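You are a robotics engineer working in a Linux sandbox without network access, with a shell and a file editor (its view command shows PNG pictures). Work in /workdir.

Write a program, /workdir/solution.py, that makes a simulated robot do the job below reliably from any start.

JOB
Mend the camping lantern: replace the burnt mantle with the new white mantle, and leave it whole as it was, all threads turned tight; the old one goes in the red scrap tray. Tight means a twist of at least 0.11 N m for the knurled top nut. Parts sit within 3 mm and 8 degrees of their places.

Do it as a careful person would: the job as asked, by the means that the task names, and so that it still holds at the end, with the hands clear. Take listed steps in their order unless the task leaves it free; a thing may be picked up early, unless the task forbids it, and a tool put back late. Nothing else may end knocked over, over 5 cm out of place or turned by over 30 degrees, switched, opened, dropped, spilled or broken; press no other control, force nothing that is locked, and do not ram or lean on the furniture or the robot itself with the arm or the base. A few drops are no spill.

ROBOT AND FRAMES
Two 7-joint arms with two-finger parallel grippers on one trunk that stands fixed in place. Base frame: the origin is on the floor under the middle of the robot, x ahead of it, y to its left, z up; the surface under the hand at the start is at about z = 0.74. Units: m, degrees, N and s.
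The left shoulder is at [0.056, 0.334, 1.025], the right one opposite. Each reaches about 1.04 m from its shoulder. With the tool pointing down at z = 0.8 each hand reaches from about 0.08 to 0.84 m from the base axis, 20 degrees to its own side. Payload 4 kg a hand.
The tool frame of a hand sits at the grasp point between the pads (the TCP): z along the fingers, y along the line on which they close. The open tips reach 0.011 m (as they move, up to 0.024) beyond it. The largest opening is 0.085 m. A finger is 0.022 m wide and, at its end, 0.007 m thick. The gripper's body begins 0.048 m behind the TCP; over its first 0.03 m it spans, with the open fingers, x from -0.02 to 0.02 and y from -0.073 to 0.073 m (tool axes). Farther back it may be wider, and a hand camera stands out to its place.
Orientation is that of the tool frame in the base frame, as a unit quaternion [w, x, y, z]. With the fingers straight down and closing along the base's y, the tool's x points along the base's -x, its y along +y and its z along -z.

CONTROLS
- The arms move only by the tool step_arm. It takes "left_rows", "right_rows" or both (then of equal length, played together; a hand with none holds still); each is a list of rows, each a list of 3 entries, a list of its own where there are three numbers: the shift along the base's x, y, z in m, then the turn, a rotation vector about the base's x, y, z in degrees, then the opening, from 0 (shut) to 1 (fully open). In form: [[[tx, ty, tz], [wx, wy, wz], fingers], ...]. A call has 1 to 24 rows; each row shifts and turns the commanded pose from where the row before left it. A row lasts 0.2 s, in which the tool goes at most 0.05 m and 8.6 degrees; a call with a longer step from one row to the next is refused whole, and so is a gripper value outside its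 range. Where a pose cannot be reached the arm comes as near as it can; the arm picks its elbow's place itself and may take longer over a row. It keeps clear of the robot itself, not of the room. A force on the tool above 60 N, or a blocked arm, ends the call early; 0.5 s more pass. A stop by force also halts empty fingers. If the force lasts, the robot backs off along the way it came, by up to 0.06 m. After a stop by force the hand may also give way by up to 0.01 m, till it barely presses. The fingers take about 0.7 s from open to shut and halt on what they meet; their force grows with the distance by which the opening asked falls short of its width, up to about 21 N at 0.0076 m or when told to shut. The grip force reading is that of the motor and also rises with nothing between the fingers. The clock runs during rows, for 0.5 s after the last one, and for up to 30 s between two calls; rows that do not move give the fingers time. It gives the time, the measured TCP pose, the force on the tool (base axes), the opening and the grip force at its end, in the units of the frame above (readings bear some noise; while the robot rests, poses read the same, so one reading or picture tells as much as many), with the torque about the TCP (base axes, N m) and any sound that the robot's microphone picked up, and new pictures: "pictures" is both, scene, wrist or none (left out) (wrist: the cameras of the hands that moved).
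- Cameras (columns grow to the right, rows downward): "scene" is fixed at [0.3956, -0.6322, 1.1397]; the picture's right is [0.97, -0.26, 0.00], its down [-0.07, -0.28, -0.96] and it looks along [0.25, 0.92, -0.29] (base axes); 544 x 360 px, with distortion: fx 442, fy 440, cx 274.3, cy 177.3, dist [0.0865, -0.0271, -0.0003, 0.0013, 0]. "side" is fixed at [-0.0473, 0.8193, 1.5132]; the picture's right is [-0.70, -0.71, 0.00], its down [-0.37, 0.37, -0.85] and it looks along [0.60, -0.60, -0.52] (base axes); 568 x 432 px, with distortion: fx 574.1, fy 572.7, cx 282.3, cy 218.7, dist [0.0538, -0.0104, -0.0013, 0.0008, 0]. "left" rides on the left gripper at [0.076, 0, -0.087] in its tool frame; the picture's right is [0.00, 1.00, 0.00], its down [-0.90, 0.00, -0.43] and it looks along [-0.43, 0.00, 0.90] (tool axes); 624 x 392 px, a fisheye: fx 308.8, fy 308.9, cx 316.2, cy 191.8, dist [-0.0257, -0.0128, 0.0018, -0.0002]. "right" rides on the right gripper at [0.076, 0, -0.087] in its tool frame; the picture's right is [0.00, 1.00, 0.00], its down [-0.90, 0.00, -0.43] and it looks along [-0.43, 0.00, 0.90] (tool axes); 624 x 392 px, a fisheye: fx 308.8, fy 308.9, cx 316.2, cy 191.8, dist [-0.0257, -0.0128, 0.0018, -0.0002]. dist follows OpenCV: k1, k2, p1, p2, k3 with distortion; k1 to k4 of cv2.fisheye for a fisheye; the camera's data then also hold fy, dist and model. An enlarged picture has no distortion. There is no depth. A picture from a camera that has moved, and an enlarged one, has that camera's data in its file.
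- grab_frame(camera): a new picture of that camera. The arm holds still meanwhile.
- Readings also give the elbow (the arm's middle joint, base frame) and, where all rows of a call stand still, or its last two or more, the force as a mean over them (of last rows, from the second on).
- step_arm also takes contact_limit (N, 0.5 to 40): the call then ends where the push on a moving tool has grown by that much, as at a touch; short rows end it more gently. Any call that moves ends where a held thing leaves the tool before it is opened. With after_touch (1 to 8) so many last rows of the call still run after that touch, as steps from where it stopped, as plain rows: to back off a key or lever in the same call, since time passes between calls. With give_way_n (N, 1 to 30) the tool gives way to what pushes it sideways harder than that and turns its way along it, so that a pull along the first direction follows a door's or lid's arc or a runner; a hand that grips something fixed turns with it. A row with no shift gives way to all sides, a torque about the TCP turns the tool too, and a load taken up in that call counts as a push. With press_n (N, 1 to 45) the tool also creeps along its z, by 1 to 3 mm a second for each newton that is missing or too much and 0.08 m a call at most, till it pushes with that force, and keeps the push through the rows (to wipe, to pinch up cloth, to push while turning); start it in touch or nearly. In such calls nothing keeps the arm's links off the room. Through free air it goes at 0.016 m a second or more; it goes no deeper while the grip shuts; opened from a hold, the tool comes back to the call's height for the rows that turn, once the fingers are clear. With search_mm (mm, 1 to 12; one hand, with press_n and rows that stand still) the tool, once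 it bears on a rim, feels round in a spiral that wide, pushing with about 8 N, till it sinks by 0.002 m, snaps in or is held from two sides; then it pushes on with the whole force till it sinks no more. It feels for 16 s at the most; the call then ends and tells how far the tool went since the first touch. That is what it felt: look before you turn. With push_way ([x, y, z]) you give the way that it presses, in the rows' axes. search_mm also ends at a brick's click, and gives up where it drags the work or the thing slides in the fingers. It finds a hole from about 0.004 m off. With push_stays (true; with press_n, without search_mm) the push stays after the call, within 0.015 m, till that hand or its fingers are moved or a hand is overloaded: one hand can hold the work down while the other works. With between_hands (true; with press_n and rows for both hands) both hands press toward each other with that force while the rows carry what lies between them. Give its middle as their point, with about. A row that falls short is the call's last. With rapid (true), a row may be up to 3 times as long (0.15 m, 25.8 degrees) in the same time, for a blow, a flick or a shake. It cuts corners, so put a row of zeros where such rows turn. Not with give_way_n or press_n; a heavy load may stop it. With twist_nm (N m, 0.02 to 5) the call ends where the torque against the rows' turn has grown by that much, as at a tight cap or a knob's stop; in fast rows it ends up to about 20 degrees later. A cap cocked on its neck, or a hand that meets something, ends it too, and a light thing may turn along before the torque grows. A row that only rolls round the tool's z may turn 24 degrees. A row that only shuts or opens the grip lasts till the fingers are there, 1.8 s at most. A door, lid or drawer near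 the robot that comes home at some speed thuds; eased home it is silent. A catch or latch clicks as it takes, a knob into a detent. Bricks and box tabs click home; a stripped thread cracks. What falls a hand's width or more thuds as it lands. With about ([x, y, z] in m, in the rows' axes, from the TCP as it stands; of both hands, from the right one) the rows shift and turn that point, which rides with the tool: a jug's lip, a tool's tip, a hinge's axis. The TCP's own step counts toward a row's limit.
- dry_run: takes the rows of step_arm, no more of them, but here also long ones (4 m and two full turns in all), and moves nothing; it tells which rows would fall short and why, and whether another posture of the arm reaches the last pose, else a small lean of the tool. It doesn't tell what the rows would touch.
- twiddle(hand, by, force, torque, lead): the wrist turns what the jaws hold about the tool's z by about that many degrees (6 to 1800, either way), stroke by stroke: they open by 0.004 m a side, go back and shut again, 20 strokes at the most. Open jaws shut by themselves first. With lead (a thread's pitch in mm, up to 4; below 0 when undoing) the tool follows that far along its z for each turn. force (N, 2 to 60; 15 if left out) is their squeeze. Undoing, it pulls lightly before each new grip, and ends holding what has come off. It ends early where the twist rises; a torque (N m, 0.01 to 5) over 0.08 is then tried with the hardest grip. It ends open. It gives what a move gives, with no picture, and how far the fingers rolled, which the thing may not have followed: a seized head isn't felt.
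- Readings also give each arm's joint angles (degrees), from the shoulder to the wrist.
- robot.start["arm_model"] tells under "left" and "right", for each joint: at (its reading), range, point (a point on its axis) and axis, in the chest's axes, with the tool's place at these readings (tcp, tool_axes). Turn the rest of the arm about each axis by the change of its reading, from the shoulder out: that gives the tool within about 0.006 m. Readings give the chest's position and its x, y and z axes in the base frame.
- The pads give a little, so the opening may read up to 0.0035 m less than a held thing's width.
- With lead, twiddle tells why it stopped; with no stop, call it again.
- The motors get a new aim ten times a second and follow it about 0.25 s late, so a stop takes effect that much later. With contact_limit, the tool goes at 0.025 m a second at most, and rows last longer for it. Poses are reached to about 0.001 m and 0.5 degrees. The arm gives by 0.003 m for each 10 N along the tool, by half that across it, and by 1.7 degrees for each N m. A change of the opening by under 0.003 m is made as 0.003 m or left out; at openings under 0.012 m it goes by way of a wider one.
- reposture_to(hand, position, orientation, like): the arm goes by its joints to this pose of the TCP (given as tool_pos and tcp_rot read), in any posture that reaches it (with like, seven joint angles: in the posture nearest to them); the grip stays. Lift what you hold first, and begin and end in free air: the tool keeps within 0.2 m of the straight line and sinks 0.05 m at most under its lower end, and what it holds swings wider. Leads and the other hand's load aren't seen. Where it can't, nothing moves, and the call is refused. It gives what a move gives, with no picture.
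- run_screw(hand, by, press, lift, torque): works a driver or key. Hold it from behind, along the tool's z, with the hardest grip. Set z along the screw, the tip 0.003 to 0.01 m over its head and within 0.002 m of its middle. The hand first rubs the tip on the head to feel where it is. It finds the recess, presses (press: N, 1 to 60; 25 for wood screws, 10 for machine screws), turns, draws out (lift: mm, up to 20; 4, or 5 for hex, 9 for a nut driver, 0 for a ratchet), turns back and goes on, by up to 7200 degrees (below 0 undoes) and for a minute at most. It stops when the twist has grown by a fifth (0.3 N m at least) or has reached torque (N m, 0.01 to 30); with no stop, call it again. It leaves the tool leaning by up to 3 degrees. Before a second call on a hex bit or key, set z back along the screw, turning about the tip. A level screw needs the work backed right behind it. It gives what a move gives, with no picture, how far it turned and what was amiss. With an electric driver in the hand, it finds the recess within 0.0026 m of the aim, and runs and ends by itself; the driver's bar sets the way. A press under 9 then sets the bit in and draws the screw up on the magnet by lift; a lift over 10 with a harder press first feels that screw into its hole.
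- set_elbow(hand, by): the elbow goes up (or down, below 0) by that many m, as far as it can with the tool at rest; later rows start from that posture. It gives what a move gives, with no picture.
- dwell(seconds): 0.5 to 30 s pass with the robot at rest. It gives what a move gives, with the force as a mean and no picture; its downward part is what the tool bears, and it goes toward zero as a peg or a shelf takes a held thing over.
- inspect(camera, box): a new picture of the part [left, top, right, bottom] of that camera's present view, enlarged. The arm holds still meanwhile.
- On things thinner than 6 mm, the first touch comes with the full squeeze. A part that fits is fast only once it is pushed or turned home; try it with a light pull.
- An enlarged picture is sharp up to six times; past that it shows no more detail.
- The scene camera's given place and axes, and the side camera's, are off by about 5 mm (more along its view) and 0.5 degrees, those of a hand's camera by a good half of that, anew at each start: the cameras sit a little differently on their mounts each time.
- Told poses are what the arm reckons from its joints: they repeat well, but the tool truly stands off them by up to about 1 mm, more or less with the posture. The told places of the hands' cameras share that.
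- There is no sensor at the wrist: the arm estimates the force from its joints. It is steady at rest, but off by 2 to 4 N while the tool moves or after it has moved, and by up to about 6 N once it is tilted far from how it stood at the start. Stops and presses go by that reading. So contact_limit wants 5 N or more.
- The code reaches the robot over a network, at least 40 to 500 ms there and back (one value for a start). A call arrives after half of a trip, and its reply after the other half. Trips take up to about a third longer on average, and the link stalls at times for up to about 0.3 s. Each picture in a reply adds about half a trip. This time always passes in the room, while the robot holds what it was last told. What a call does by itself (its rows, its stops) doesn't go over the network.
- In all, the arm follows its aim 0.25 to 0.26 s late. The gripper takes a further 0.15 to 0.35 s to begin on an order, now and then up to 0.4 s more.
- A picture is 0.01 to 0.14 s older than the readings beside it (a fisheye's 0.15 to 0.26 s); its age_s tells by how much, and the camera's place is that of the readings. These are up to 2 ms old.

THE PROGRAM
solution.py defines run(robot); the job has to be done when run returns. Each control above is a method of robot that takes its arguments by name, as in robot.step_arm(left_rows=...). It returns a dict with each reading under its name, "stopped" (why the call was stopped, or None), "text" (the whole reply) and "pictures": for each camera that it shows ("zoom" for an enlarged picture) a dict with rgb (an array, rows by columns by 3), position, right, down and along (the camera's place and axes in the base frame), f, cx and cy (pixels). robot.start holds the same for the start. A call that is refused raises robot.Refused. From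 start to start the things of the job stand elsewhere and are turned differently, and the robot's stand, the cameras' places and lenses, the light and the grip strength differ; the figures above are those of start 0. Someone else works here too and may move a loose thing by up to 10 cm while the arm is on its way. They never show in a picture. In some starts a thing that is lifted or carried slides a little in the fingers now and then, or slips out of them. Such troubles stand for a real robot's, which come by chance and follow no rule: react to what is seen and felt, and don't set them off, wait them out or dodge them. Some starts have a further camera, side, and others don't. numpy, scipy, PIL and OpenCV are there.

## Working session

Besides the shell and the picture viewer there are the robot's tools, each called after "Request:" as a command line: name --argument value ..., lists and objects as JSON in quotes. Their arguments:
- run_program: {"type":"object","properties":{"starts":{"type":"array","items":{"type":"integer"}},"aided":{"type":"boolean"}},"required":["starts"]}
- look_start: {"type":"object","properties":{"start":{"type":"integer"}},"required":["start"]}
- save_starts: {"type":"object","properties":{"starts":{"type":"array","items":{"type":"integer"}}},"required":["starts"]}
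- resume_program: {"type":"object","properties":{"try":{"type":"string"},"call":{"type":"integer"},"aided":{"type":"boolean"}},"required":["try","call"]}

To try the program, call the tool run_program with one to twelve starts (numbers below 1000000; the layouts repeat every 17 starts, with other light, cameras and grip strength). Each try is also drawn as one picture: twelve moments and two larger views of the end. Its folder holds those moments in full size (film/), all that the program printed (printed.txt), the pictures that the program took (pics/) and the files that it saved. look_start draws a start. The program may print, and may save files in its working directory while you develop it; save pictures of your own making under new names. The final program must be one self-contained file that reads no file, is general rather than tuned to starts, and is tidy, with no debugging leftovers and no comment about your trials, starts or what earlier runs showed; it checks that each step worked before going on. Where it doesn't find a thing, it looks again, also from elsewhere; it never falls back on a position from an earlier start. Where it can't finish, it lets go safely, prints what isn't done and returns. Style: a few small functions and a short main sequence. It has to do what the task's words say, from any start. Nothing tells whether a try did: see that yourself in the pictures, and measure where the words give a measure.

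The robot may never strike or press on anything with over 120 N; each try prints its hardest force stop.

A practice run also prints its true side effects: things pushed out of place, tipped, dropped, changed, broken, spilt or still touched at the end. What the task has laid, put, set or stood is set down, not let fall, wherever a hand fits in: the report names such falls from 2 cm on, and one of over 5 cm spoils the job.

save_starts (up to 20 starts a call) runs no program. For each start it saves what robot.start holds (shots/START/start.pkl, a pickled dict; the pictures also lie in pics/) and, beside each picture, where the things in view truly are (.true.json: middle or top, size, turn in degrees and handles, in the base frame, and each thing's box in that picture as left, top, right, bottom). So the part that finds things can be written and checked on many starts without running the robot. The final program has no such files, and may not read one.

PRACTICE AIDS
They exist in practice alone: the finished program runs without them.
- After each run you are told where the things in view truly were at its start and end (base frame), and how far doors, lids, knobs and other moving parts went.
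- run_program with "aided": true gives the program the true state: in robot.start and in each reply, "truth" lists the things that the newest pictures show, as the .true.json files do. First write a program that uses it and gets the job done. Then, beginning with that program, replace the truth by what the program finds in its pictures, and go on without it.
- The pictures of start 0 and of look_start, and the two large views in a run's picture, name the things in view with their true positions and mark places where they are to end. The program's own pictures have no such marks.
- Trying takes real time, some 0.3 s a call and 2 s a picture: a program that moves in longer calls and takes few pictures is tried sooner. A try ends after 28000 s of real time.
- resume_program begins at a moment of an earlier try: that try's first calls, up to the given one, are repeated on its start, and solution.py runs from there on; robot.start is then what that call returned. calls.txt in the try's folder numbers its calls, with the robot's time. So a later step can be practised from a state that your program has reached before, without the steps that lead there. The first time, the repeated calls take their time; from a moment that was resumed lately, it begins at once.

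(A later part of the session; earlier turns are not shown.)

```bash
cd /workdir && cat src/c_arm.py
```

```text
# Moving

class Arm:
    """One arm. Its places are those of the pinch point between the pads' ends."""

    def __init__(self, robot, name):
        self.robot, self.name, self.side = robot, name, 1 if name == "left" else -1
        self.holds, self.hang, self.at_tank = None, None, False
        self.note(robot.start)
        self.gap = self.width
        model = robot.start["arm_model"][name]
        _, shoulder, _, elbow, _, wrist, _ = np.array(model["point"])
        self.shoulder = shoulder + robot.start["chest position"]
        self.reach = np.linalg.norm(elbow - shoulder) + np.linalg.norm(wrist - elbow) - 12 * MM
        self.hand_length = np.linalg.norm(model["tcp"] - wrist)
        self.lens = robot.start["pictures"][name]
        axes = Rot.from_matrix(np.transpose([self.lens[key] for key in ("right", "down", "along")]))
        self.mount = np.append(self.rot.inv().apply(self.lens["position"] - self.tcp),
                               (self.rot.inv() * axes).as_rotvec())

    def note(self, reply, aim=None):
        """Take in a reply's readings; a small miss of the aim is mostly scatter, not to be chased."""
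        self.tcp = np.array(reply[self.name + "_tool_pos"])
        self.rot = Rot.from_quat(reply[self.name + "_tcp_rot"], scalar_first=True)
        self.pos = self.tcp + self.rot.apply(PINCH)
        self.width = reply[self.name + "_grip_width"]
        self.last_joint = np.radians(reply[self.name + "_joint angles"][6])
        arrived = aim is not None and not reply["stopped"] and np.linalg.norm(self.tcp - aim) < 1.5 * MM
        self.aim = 0.7 * aim + 0.3 * self.tcp if arrived else self.tcp

    def play(self, rows, **options):
        """Run rows; returns why they were stopped, or None."""
        for batch in (rows[start:start + 24] for start in range(0, len(rows), 24)):
            reply = self.robot.step_arm(**{self.name + "_rows": batch}, pictures="none", **options)
            self.note(reply, self.aim + np.sum([row[0] for row in batch], axis=0))
            if self.holds and ("left the tool" in (reply["stopped"] or "") or self.width < self.holds.width / 2):
                part, self.holds = self.holds, None
                part.foot = at_height(self.pos, TABLE)
                raise Mishap(f"the {part.name} slipped out of the fingers", part)
            if reply["stopped"]:
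                return reply["stopped"]
        return None

    def still(self, count):
        return [[[0, 0, 0], [0, 0, 0], min(1, self.gap / FULL_GAP)]] * count

    def least_yaw(self, pos):
        """The hand has to turn by so many degrees at pos to keep its last joint off the stop."""
        return max(0, 25 + self.side * np.degrees(bearing(pos - self.shoulder)))

    def upright(self, pos, yaw=0):
        """The hand pointing down at pos, turned by yaw beyond the least."""
        return pointing_down(self.side * (self.least_yaw(pos) + yaw))

    def angles(self, rot, near=ROLL_MIDDLE):
        """A turn of the hand as its lean about x and y, and its yaw within half a turn of near."""
        turn = rot * pointing_down().inv()
        yaw = self.side * near + wrap(2 * np.arctan2(*turn.as_quat()[2:]) - self.side * near)
        return np.append((turn * Rot.from_rotvec(-yaw * UP)).as_rotvec()[:2], yaw)

    def rows_to(self, pos, rot, step):
        """Rows to a pose, rolling the way round that the last joint has room for; no rot, no turn."""
        leaning = self.rot.apply(UP)[2] > -0.87
        start = self.angles(self.rot, ROLL_MIDDLE if leaning else np.radians(160) - self.last_joint)
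        end, rot = (start, self.rot) if rot is None else (self.angles(rot), rot)
        shift = pos - rot.apply(PINCH) - self.aim
        turning = np.linalg.norm((end - start)[:2]) + abs(end - start)[2]
        count = int(max(np.linalg.norm(shift) / step, turning / np.radians(8))) + 1
        turns = [Rot.from_rotvec([x, y, 0]) * Rot.from_rotvec(yaw * UP) for x, y, yaw in np.linspace(start, end, count + 1)]
        return [[list(shift / count), list((after * before.inv()).as_rotvec(degrees=True)), self.still(1)[0][2]]
                for before, after in pairwise(turns)]

    def move(self, pos, rot=None, step=0.035):
        for near in (2 * MM, 3 * MM, 8 * MM):
            stopped = self.play(self.rows_to(pos, rot, step) + self.still(1))
            if stopped:
                break
            if np.linalg.norm(self.pos - pos) < near:
                return
        raise Mishap(f"the {self.name} hand did not get there: {stopped or 'out of reach'}")

    def feel(self, pos, rot, step=2 * MM):
        """Move slowly to a place; tells whether the hand met something on the way."""
        return bool(self.play(self.rows_to(pos, rot, step), contact_limit=TOUCH_FORCE))

    def travel(self, pos, rot):
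        """Go up over the lantern, across, and down."""
        height = travel_height(self.holds)
        step = 0.02 if self.holds else 0.035
        if apart(self.pos, pos) > 0.02 or (rot * self.rot.inv()).magnitude() > 0.1:
            if self.pos[2] < height - 3 * MM:
                self.move(at_height(self.pos, height), step=0.02)
            if pos[2] < height - 3 * MM:
                self.move(at_height(pos, height), rot, step)
        self.move(pos, rot, step)

    def set_gap(self, gap):
        self.gap = gap
        self.play(self.still(3))

    def rest(self):
        """Stand back at the robot's side, with the elbow up and every joint far from its stops."""
        pos, rot = np.array([0.44, 0.5 * self.side, LOOKOUT + 0.06]), pointing_down(self.side * 90)
        if self.pos[2] < travel_height(None):
            self.play(self.rows_to(at_height(self.pos, travel_height(None)), None, 0.02))
        self.play(self.rows_to(pos, rot, 0.04))
        self.note(self.robot.reposture_to(hand=self.name, position=list(pos - rot.apply(PINCH)),
                                          orientation=list(rot.as_quat(scalar_first=True)),
                                          like=[-23, 15, 0, 75, 0, 90, 113]))

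    def overreach(self, pos, rot):
        wrist = pos - rot.apply(PINCH + self.hand_length * UP)
        return np.linalg.norm(wrist - self.shoulder) - self.reach

    def nearest(self, pos, rot):
        """The place at that height nearest to pos that the hand reaches."""
        while self.overreach(pos, rot) > 0:
            pos = pos + 5 * MM * unit(at_height(self.shoulder - pos, 0))
        return pos

    def look(self, point, radius, hidden=()):
        """An enlarged view of the ball round a point, blind to the hidden things."""
        axes = self.rot * Rot.from_rotvec(self.mount[3:])
        ray = axes.inv().apply(point - self.tcp - self.rot.apply(self.mount[:3]))
        off_axis = np.arctan2(np.hypot(*ray[:2]), ray[2])
        middle = self.lens["f"] * off_axis * unit(ray[:2]) + [self.lens["cx"], self.lens["cy"]]
        half = min(self.lens["f"] * radius / np.linalg.norm(ray), 140)
        middle = np.clip(middle, half, np.array(self.lens["rgb"].shape[1::-1]) - half)
        box = [int(edge) for edge in (*(middle - half), *(middle + half))]
        picture = self.robot.inspect(camera=self.name, box=box)["pictures"]["zoom"]
        return View(picture, self.tcp, self.rot, self.width, self.mount, hidden)


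def travel_height(part):
    """How high the hand has to be to pass over the lantern, empty or with a part."""
    return ROD_TOP + 10 * MM + max(part.grip if part else 0, 16 * MM)


def pinch_on(part, foot, rot):
    """Where to pinch a part that stands at foot; higher by the dip of a leaning pad's corner."""
    return foot + (part.grip + 11 * MM * abs(rot.as_matrix()[2, 0])) * UP


def clearance(part, foot, rot):
    """How far the hand that takes a part keeps from the other things."""
    reach = part.width / 2 / MM
    balls = np.array([[80, 0, -102, 24], [62, 28, -152, 24], [62, -28, -152, 24], [-50, 0, -100, 26], [0, 0, -105, 45],
                      [0, 32 + reach, -55, 22], [0, -32 - reach, -55, 22], [0, 14 + reach, 10, 12],
                      [0, -14 - reach, 10, 12]]) * MM
    middles = pinch_on(part, foot, rot) + rot.apply(balls[:, :3] - PINCH)
    posts = [(thing.foot, thing.radius, thing.foot[2] + thing.height)
             for thing in (*PARTS, BASE, TRAY) if thing is not part]
    posts.append((BASE.foot, 3 * MM, ROD_TOP))
    return min((np.maximum(apart(middles, place) - radius, middles[:, 2] - top) - balls[:, 3]).min()
               for place, radius, top in posts if apart(place, foot) > 15 * MM)


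def choose_turn(arm, part, *goals, yaws=range(0, 211, 15)):
    """The least leaning and turned hand that takes the part and its goals without touching anything."""
    def cost(turn):
        yaw, lean = turn
        rot = pointing_down(arm.side * yaw, lean)
        feet = (part.foot, *goals)
        beyond = max(arm.overreach(at_height(foot, travel_height(part) + 6 * MM), rot) for foot in feet)
        squeeze = 15 * MM - min(clearance(part, foot, rot) for foot in feet)
        strain = max(arm.least_yaw(foot) for foot in feet) - yaw
        return abs(lean) + yaw / 8 + 4000 * max(beyond, 0) + 2000 * max(squeeze, 0) + 10 * max(strain, 0)

    turns = [(yaw, lean) for yaw in yaws for lean in (range(0, 36, 5) if yaw <= 90 else range(0, -26, -5))]
    yaw, lean = min(turns, key=cost)
    return pointing_down(arm.side * yaw, lean)


def free_spot(arm, part, lane=0):
    """A place on the robot's side of the lantern with room round it, and for lane m toward the arm's side."""
    spots = np.array([[x, y, TABLE] for x, y in product(np.arange(0.4, BASE.foot[0] - 0.03, 0.02),
                                                        np.arange(-0.4, 0.41, 0.02))])
    room = [(BASE, 0.15), (TRAY, 0.17), (WHITE, 0.18)] + [(other, 0.12) for other in PARTS]
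    lack = sum(np.maximum(need - apart(spots + [0, arm.side * aside, 0], thing.foot), 0)
               for thing, need in room if thing is not part for aside in {0, lane / 2, lane})
    lack += np.maximum(apart(spots, arm.shoulder) - 0.64, 0)
    return spots[(apart(spots, BASE.foot) + 20 * lack).argmin()]
```

```bash
cd /workdir && cat src/d_job.py
```

```text
# Finding

def search(arm, thing, around):
    """Look for a thing at the height of around, from one high place after another."""
    others = [other for other in (*PARTS, BASE) if other.foot is not None and other.name != thing.name]
    hidden = others if around[2] == TABLE and thing is not TRAY else ()
    arm.set_gap(FULL_GAP)
    for dx, dy in ((0, 0), (0, 0.13), (0, -0.13), (-0.1, 0), (0.08, 0.26), (0.08, -0.26), (0.1, 0)):
        lookout = arm.nearest(at_height(around + [dx - 0.1, dy, 0], LOOKOUT), pointing_down())
        for ahead, aside in product((0.1, 0.24, -0.06), (0, -0.18, 0.18)):
            if np.linalg.norm(arm.pos - lookout) > 5 * MM:
                arm.travel(lookout, arm.upright(lookout))
            tile = at_height(lookout + [ahead, aside, 0], around[2])
            guess = thing.spot(arm.look(tile, 0.15, hidden), tile, 0.11)
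            if guess is None:
                continue
            # A picture of the thing on the leaflet does not keep its place when seen from elsewhere.
            step_aside = np.array([0.02, np.copysign(0.07, guess[1] - lookout[1]), 0])
            nearer = arm.nearest(at_height(guess + [-0.08, 0, 0] + step_aside, LOOKOUT), pointing_down())
            arm.travel(nearer, arm.upright(nearer))
            foot = thing.spot(arm.look(guess + thing.height / 2 * UP, thing.radius + 0.035, hidden), guess, 10 * MM)
            if foot is not None and apart(foot, guess) < 12 * MM:
                return foot
    raise Failure(f"the {thing.name} is nowhere to be seen")


def sight(arm, thing, span=20 * MM, **options):
    """Measure anew where a thing stands that is in view."""
    view = arm.look(thing.foot + thing.height / 2 * UP, thing.radius + span + 12 * MM)
    foot = thing.spot(view, thing.foot, span, **options)
    if foot is None:
        raise Mishap(f"the {thing.name} is not where it was", thing)
    thing.foot = foot


def place_lantern(foot):
    for part in filter(in_lantern, PARTS):
        part.foot = at_height(foot, part.foot[2])
    BASE.foot = at_height(foot, TABLE)


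def find_lantern(arm):
    """Look at the tank from above its place; if it is gone, search for the lantern's uppermost wide part."""
    arm.set_gap(FULL_GAP)
    rot = arm.upright(BASE.foot)
    arm.travel(arm.nearest(at_height(BASE.foot, travel_height(None) + 0.01), rot), rot)
    foot = BASE.spot(arm.look(BASE.foot + 0.05 * UP, 0.09), BASE.foot, 20 * MM, least=0.6)
    if foot is None:
        top = next(filter(in_lantern, (HOOD, SHIELD, GLOBE)), RING)
        foot = search(arm, top, at_height(BASE.foot, top.seat))
    place_lantern(foot)


def find_again(arm, thing):
    """Find the lantern, then the thing, in it or on the table."""
    find_lantern(arm)
    if thing in PARTS:
        seat = at_height(BASE.foot, thing.seat)
        if thing.spot(arm.look(seat, thing.radius + 0.03), seat, 7 * MM) is not None:
            thing.foot = seat
            return
        stand_up(arm, thing)
    elif thing is TRAY:
        TRAY.foot = search(arm, TRAY, TRAY.foot)


def circle_lantern(arm, yaws, height):
    """Views of the lantern with the hand turned above it."""
    views = []
    for yaw in yaws:
        rot = arm.upright(BASE.foot, yaw)
        arm.travel(arm.nearest(at_height(BASE.foot, height), rot), rot)
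        views.append(arm.look(BASE.foot + 0.095 * UP, 0.075))
    return views


def survey(arm):
    """Find the things of the job."""
    BASE.foot = at_height(search(arm, LANTERN, np.array([0.6, 0.05, HOOD.seat])), TABLE)
    for part in (BURNT, GLOBE, SHIELD, HOOD, NUT):
        part.foot = at_height(BASE.foot, NUT_DOWN if part is NUT else part.seat)
    WHITE.foot, TRAY.foot = search(arm, WHITE, BASE.foot), search(arm, TRAY, BASE.foot)


def stretch(arm):
    """How far the arm would have to reach out as the working one."""
    return max(apart(arm.shoulder, thing.foot) + extra for thing, extra in ((BASE, 0.14), (WHITE, 0), (TRAY, 0)))


def learn_camera(arm):
    """Work out how the hand's camera really sits on its mount."""
    place_lantern(search(arm, LANTERN, HOOD.foot))
    views = circle_lantern(arm, (0, 120, 240), ROD_TOP + 0.115)
    views += circle_lantern(arm, (240, 180, 120, 60, 0), travel_height(None))
    arm.mount, foot = calibrate(views, HOOD.foot, arm.mount)
    place_lantern(foot)


# Handling

def take(arm, part, *goals):
    """Pinch a part so that the hand can bring it to the goals; returns the hand's turn."""
    rot = choose_turn(arm, part, *goals)
    arm.set_gap(part.width + 22 * MM)
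    for _ in range(3):
        expected = part.foot
        above = travel_height(None) if in_lantern(part) else expected[2] + part.height + 25 * MM
        arm.travel(at_height(expected, above), rot)
        sight(arm, part)
        if apart(part.foot, expected) < 3 * MM:
            break
    if in_lantern(part):
        sight(arm, BASE, 5 * MM)
    pinch = pinch_on(part, part.foot, rot)
    arm.move(at_height(pinch, above), rot)
    if arm.feel(pinch, rot, step=5 * MM):
        raise Mishap(f"the hand met something on its way to the {part.name}", part)
    sight(arm, part, 4 * MM, least=0.25)
    if apart(arm.pos, part.foot) > 0.7 * MM:
        arm.move(pinch_on(part, part.foot, rot), rot)
    arm.set_gap(0)
    note_hold(arm, part)
    return rot


def note_hold(arm, part):
    """Check that the fingers hold the part, and measure how it sits in them."""
    if abs(arm.width - part.width) > 3.5 * MM:
        raise Mishap(f"the fingers did not get the {part.name}", part)
    arm.holds = part
    part.foot = fit(arm.look(part.foot + part.height / 2 * UP, part.radius + 15 * MM), part, part.foot)
    arm.hang = arm.rot.inv().apply(part.foot - arm.pos)


def held_foot(arm):
    return arm.pos + arm.rot.apply(arm.hang)


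def lower(arm, foot, rot, slow_from):
    """Lower the held part onto a place till it rests; returns by how much it stayed too high."""
    pos = foot - rot.apply(arm.hang)
    arm.travel(pos + slow_from * UP, rot)
    arm.feel(pos - 8 * MM * UP, rot)
    return held_foot(arm)[2] - foot[2]


def let_go(arm, z):
    """Open the fingers, rise, and see that the part stands at height z."""
    part, arm.holds = arm.holds, None
    part.foot = at_height(held_foot(arm), z)
    arm.set_gap(part.width + 22 * MM)
    above = travel_height(None) if in_lantern(part) else z + part.height + 25 * MM
    arm.move(at_height(arm.pos, above), step=0.015)
    sight(arm, part, 10 * MM)


def set_down(arm, foot, rot):
    part = arm.holds
    if lower(arm, foot, rot, 15 * MM) > 6 * MM:
        raise Mishap(f"something is in the way under the {part.name}", TRAY)
    let_go(arm, foot[2])


def lay_aside(arm, part):
    goal = free_spot(arm, part)
    set_down(arm, goal, take(arm, part, goal))


def scrap(arm, part):
    """Stand a part in the tray."""
    TRAY.foot = search(arm, TRAY, TRAY.foot)
    goal = at_height(TRAY.foot, TRAY.floor)
    set_down(arm, goal, take(arm, part, goal))
    TRAY.foot = search(arm, TRAY, TRAY.foot)
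    if apart(part.foot, TRAY.foot) > 30 * MM:
        raise Mishap(f"the {part.name} is not in the tray")


def check_hold(arm):
    """See that the held part has not slid in the fingers."""
    part, expected = arm.holds, held_foot(arm)
    foot = part.spot(arm.look(expected + part.height / 2 * UP, part.radius + 15 * MM), expected, 4 * MM, least=0.25)
    if foot is None or apart(foot, expected) > 0.8 * MM:
        raise Mishap(f"the {part.name} slid in the fingers")
    arm.hang = arm.rot.inv().apply(foot - arm.pos)


def mount(arm, part):
    """Lower a part over the rod onto its seat."""
    if in_lantern(part):
        return
    rot = take(arm, part, BASE.foot)
    for attempt in range(7):
        arm.travel(at_height(BASE.foot, travel_height(part)), rot)
        check_hold(arm)
        sight(arm, BASE, 8 * MM, least=0.35)
        seat = at_height(BASE.foot, part.seat) + (attempt > 1) * 0.8 * MM * heading(attempt * 0.8 * np.pi)
        pos = seat - rot.apply(arm.hang)
        arm.move(pos + (ROD_TOP + 4 * MM - part.seat) * UP, rot)
        met = part.seat < ROD_TOP - 0.05 and arm.feel(pos + 12 * MM * UP, rot, step=3 * MM)
        if not met:
            arm.feel(pos - 5 * MM * UP, rot)
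        if held_foot(arm)[2] < part.seat + 2 * MM:
            let_go(arm, part.seat)
            if apart(part.foot, BASE.foot) > 3 * MM:
                raise Mishap(f"the {part.name} does not sit in its place", part)
            return
        arm.move(at_height(arm.pos, travel_height(part)), rot, step=0.01)
    raise Mishap(f"the {part.name} does not go down onto its seat")


# Toppled parts

def pinch_stray(arm, stray, rot):
    """Reach in along the fingers and pinch a toppled part."""
    ahead = rot.apply(UP)
    tips = stray.foot + stray.grip * UP + 8 * MM * ahead
    tips[2] = max(tips[2], TABLE + 2.5 * MM + 11 * MM * np.hypot(*ahead[:2]))
    pos = tips - (tip_reach(stray.width) - PINCH[2]) * ahead
    arm.set_gap(stray.width + 18 * MM)
    arm.travel(pos - 0.06 * ahead, rot)
    if not arm.feel(pos, rot, step=4 * MM):
        arm.set_gap(0)
    if not 13 * MM < arm.width < stray.width + 3 * MM or arm.gap:
        raise Mishap(f"the fingers did not get the {stray.name}", stray.part)
    arm.holds, arm.hang = stray.part, rot.inv().apply(stray.foot - arm.pos)


def release_stray(arm, stray, foot, rot):
    lower(arm, foot, rot, 20 * MM)
    arm.holds, stray.part.foot = None, foot
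    arm.set_gap(stray.width + 18 * MM)
    arm.move(arm.pos - rot.apply(0.07 * UP), step=0.015)
    stray.part.foot = stray.foot = search(arm, stray, foot)


def shift_stray(arm, stray):
    """Lay a toppled part where there is room for a leaning hand, its top toward the arm's side."""
    spot = free_spot(arm, stray.part, lane=0.18)
    if stray.axis[2]:
        rot = turned = choose_turn(arm, stray, spot)
    else:
        rot = choose_turn(arm, stray, yaws=arm.side * np.degrees(bearing(stray.axis)) % 90 + [0, 90, 180])
        turned = Rot.from_rotvec((arm.side * np.pi / 2 - bearing(stray.axis)) * UP) * rot
    pinch_stray(arm, stray, rot)
    release_stray(arm, stray, spot, turned)


def roll_stray(arm, stray):
    """Pinch the part with a leaning hand and roll the hand over: that tips the part by twice the lean."""
    yaw = -90 * arm.side
    if not stray.axis[2]:
        yaw += np.degrees(wrap(2 * bearing(stray.axis) - np.pi) / 2)
    lean = 45 if len(stray.part.profile) else 54  # a flat part drops onto its foot from there
    rot, rolled = pointing_down(yaw, lean), pointing_down(yaw, lean, 180)
    pinch_stray(arm, stray, rot)
    arm.move(arm.pos + 0.06 * UP, step=0.015)
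    arm.move(arm.pos, rolled)
    arm.hang = rolled.inv().apply(-max(stray.radius, stray.height / 2) * UP)
    release_stray(arm, stray, stray.foot, rolled)


def stand_up(arm, part):
    """Search the table for a part, and put it on its foot if it has toppled."""
    stray = Stray(part)
    part.foot = stray.foot = search(arm, stray, at_height(part.foot, TABLE))
    for step in (shift_stray, roll_stray) * 4:
        if stray.axis[2] < 1:
            step(arm, stray)
    if stray.axis[2] < 1:
        raise Mishap(f"the {part.name} does not stand up", part)


# The top nut

def hold_tank(arm, helper):
    """Press the helper's fingertips on the tank, clear of the valve knob and the filler cap."""
    arm.set_gap(FULL_GAP)
    views = circle_lantern(arm, (0, 120, 240), travel_height(None) + 8 * MM)
    knob = knob_bearing(views, BASE.foot)
    ways = helper.side * np.radians(np.arange(70, 181, 5))
    room = np.minimum(abs(wrap(ways - knob)), abs(wrap(ways - knob - np.pi / 2)))
    way = ways[(np.minimum(room, 0.9) - 0.08 * abs(abs(ways) - 2.2)).argmax()]
    arm.move(at_height(arm.pos, travel_height(None) + 8 * MM), pointing_down(arm.side * 120))
    rot = pointing_down(np.degrees(way) + 180, 50, helper.side * (90 if abs(way) < 2 else -90))
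    pos = BASE.foot + 41.5 * MM * heading(way) + 45 * MM * UP
    helper.gap = 0
    helper.move(pos + 7 * MM * UP - rot.apply(0.1 * UP), rot)
    helper.at_tank = True
    helper.move(pos + 7 * MM * UP - rot.apply(0.02 * UP), rot, step=0.02)
    if helper.feel(pos + 7 * MM * UP, rot, step=5 * MM) or not helper.feel(pos - 15 * MM * UP, rot):
        raise Mishap("the helping hand did not come to rest on the tank", BASE)
    helper.play(helper.still(5), press_n=15, push_way=[0, 0, -1], push_stays=True)


def leave_tank(helper):
    if helper.at_tank:
        helper.move(helper.pos + 8 * MM * UP, step=4 * MM)
        helper.move(helper.pos - helper.rot.apply(0.1 * UP), step=0.02)
        helper.at_tank = False
        helper.rest()


def measure_nut(arm):
    """The nut's place and height, where two lines of sight to it cross."""
    normal, product_sum = np.zeros((3, 3)), np.zeros(3)
    top = 13 * MM * UP
    for yaw in (170, 90):
        arm.move(at_height(NUT.foot, travel_height(None)), pointing_down(arm.side * yaw))
        view = arm.look(NUT.foot + top, 25 * MM)
        foot = NUT.spot(view, NUT.foot, 7 * MM, least=0.35)
        if foot is None:
            raise Mishap("the top nut is not on the rod", NUT)
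        ray = unit(foot + top - view.eye)
        across = np.eye(3) - np.outer(ray, ray)
        normal, product_sum = normal + across, product_sum + across @ view.eye
    NUT.foot = np.linalg.solve(normal, product_sum) - top


def turn_nut(arm, by, **limits):
    """Turn the nut by that many degrees; returns why that ended early, or nothing."""
    rot = pointing_down(arm.side * 90)
    arm.move(pinch_on(NUT, at_height(NUT.foot, np.clip(NUT.foot[2], NUT_DOWN, ROD_TOP)), rot), rot)
    reply = arm.robot.twiddle(hand=arm.name, by=by, lead=np.sign(by), force=30, **limits)
    arm.note(reply)
    arm.gap = arm.width
    return reply["stopped"] or ""


def remove_nut(arm, helper):
    """Unscrew the nut and stand it on the table."""
    if not in_lantern(NUT):
        return lay_aside(arm, NUT)
    hold_tank(arm, helper)
    for _ in range(8):
        arm.set_gap(NUT.width + 15 * MM)
        measure_nut(arm)
        if "come off" in turn_nut(arm, -900):
            break
    else:
        raise Mishap("the top nut does not come off")
    arm.gap, arm.holds = 0, NUT
    arm.hang = arm.rot.inv().apply(-NUT.grip * UP)
    arm.move(arm.pos + 10 * MM * UP, step=5 * MM)
    leave_tank(helper)
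    spot = free_spot(arm, NUT)
    return set_down(arm, spot, arm.upright(spot))


def fit_nut(arm, helper):
    """Stand the nut on the rod and screw it down tight."""
    mount(arm, NUT)
    hold_tank(arm, helper)
    ended = ""
    for _ in range(8):
        arm.set_gap(NUT.width + 15 * MM)
        measure_nut(arm)
        if "torque asked" in ended and NUT.foot[2] < NUT_DOWN + 2 * MM:
            leave_tank(helper)
            return
        ended = turn_nut(arm, 900, torque=TIGHT)
    raise Failure("the top nut is not shown to be tight")


# The job

def tidy_up(arm, helper):
    """After a mishap: the helper stands back and the working hand becomes free."""
    leave_tank(helper)
    if arm.holds:
        rot = arm.rot
        set_down(arm, free_spot(arm, arm.holds), rot)
    arm.set_gap(max(arm.gap, arm.width + 15 * MM))
    arm.rest()
    helper.rest()


def persist(arm, helper, step, *args):
    """Do a step; after a mishap put things in order and do it again."""
    mishap = None
    for _ in range(TRIES):
        try:
            if mishap:
                tidy_up(arm, helper)
                if mishap.missing:
                    find_again(arm, mishap.missing)
            return step(arm, *args)
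        except Mishap as latest:
            print(f"Trying again: {latest}.")
            mishap = latest
    raise Failure(str(mishap))


def run(robot):
    arm, helper = Arm(robot, "left"), Arm(robot, "right")
    try:
        arm.rest()
        helper.rest()
        persist(arm, helper, survey)
        arm, helper = sorted((arm, helper), key=stretch)
        helper.rest()
        persist(arm, helper, learn_camera)
        persist(arm, helper, remove_nut, helper)
        for part in (HOOD, SHIELD, GLOBE):
            persist(arm, helper, lay_aside, part)
        persist(arm, helper, scrap, BURNT)
        for part in (WHITE, GLOBE, SHIELD, HOOD):
            persist(arm, helper, mount, part)
        persist(arm, helper, fit_nut, helper)
        print("The lantern is mended.")
    except Failure as failure:
        print(f"Not finished: {failure}.")
        tidy_up(arm, helper)
    arm.rest()
```

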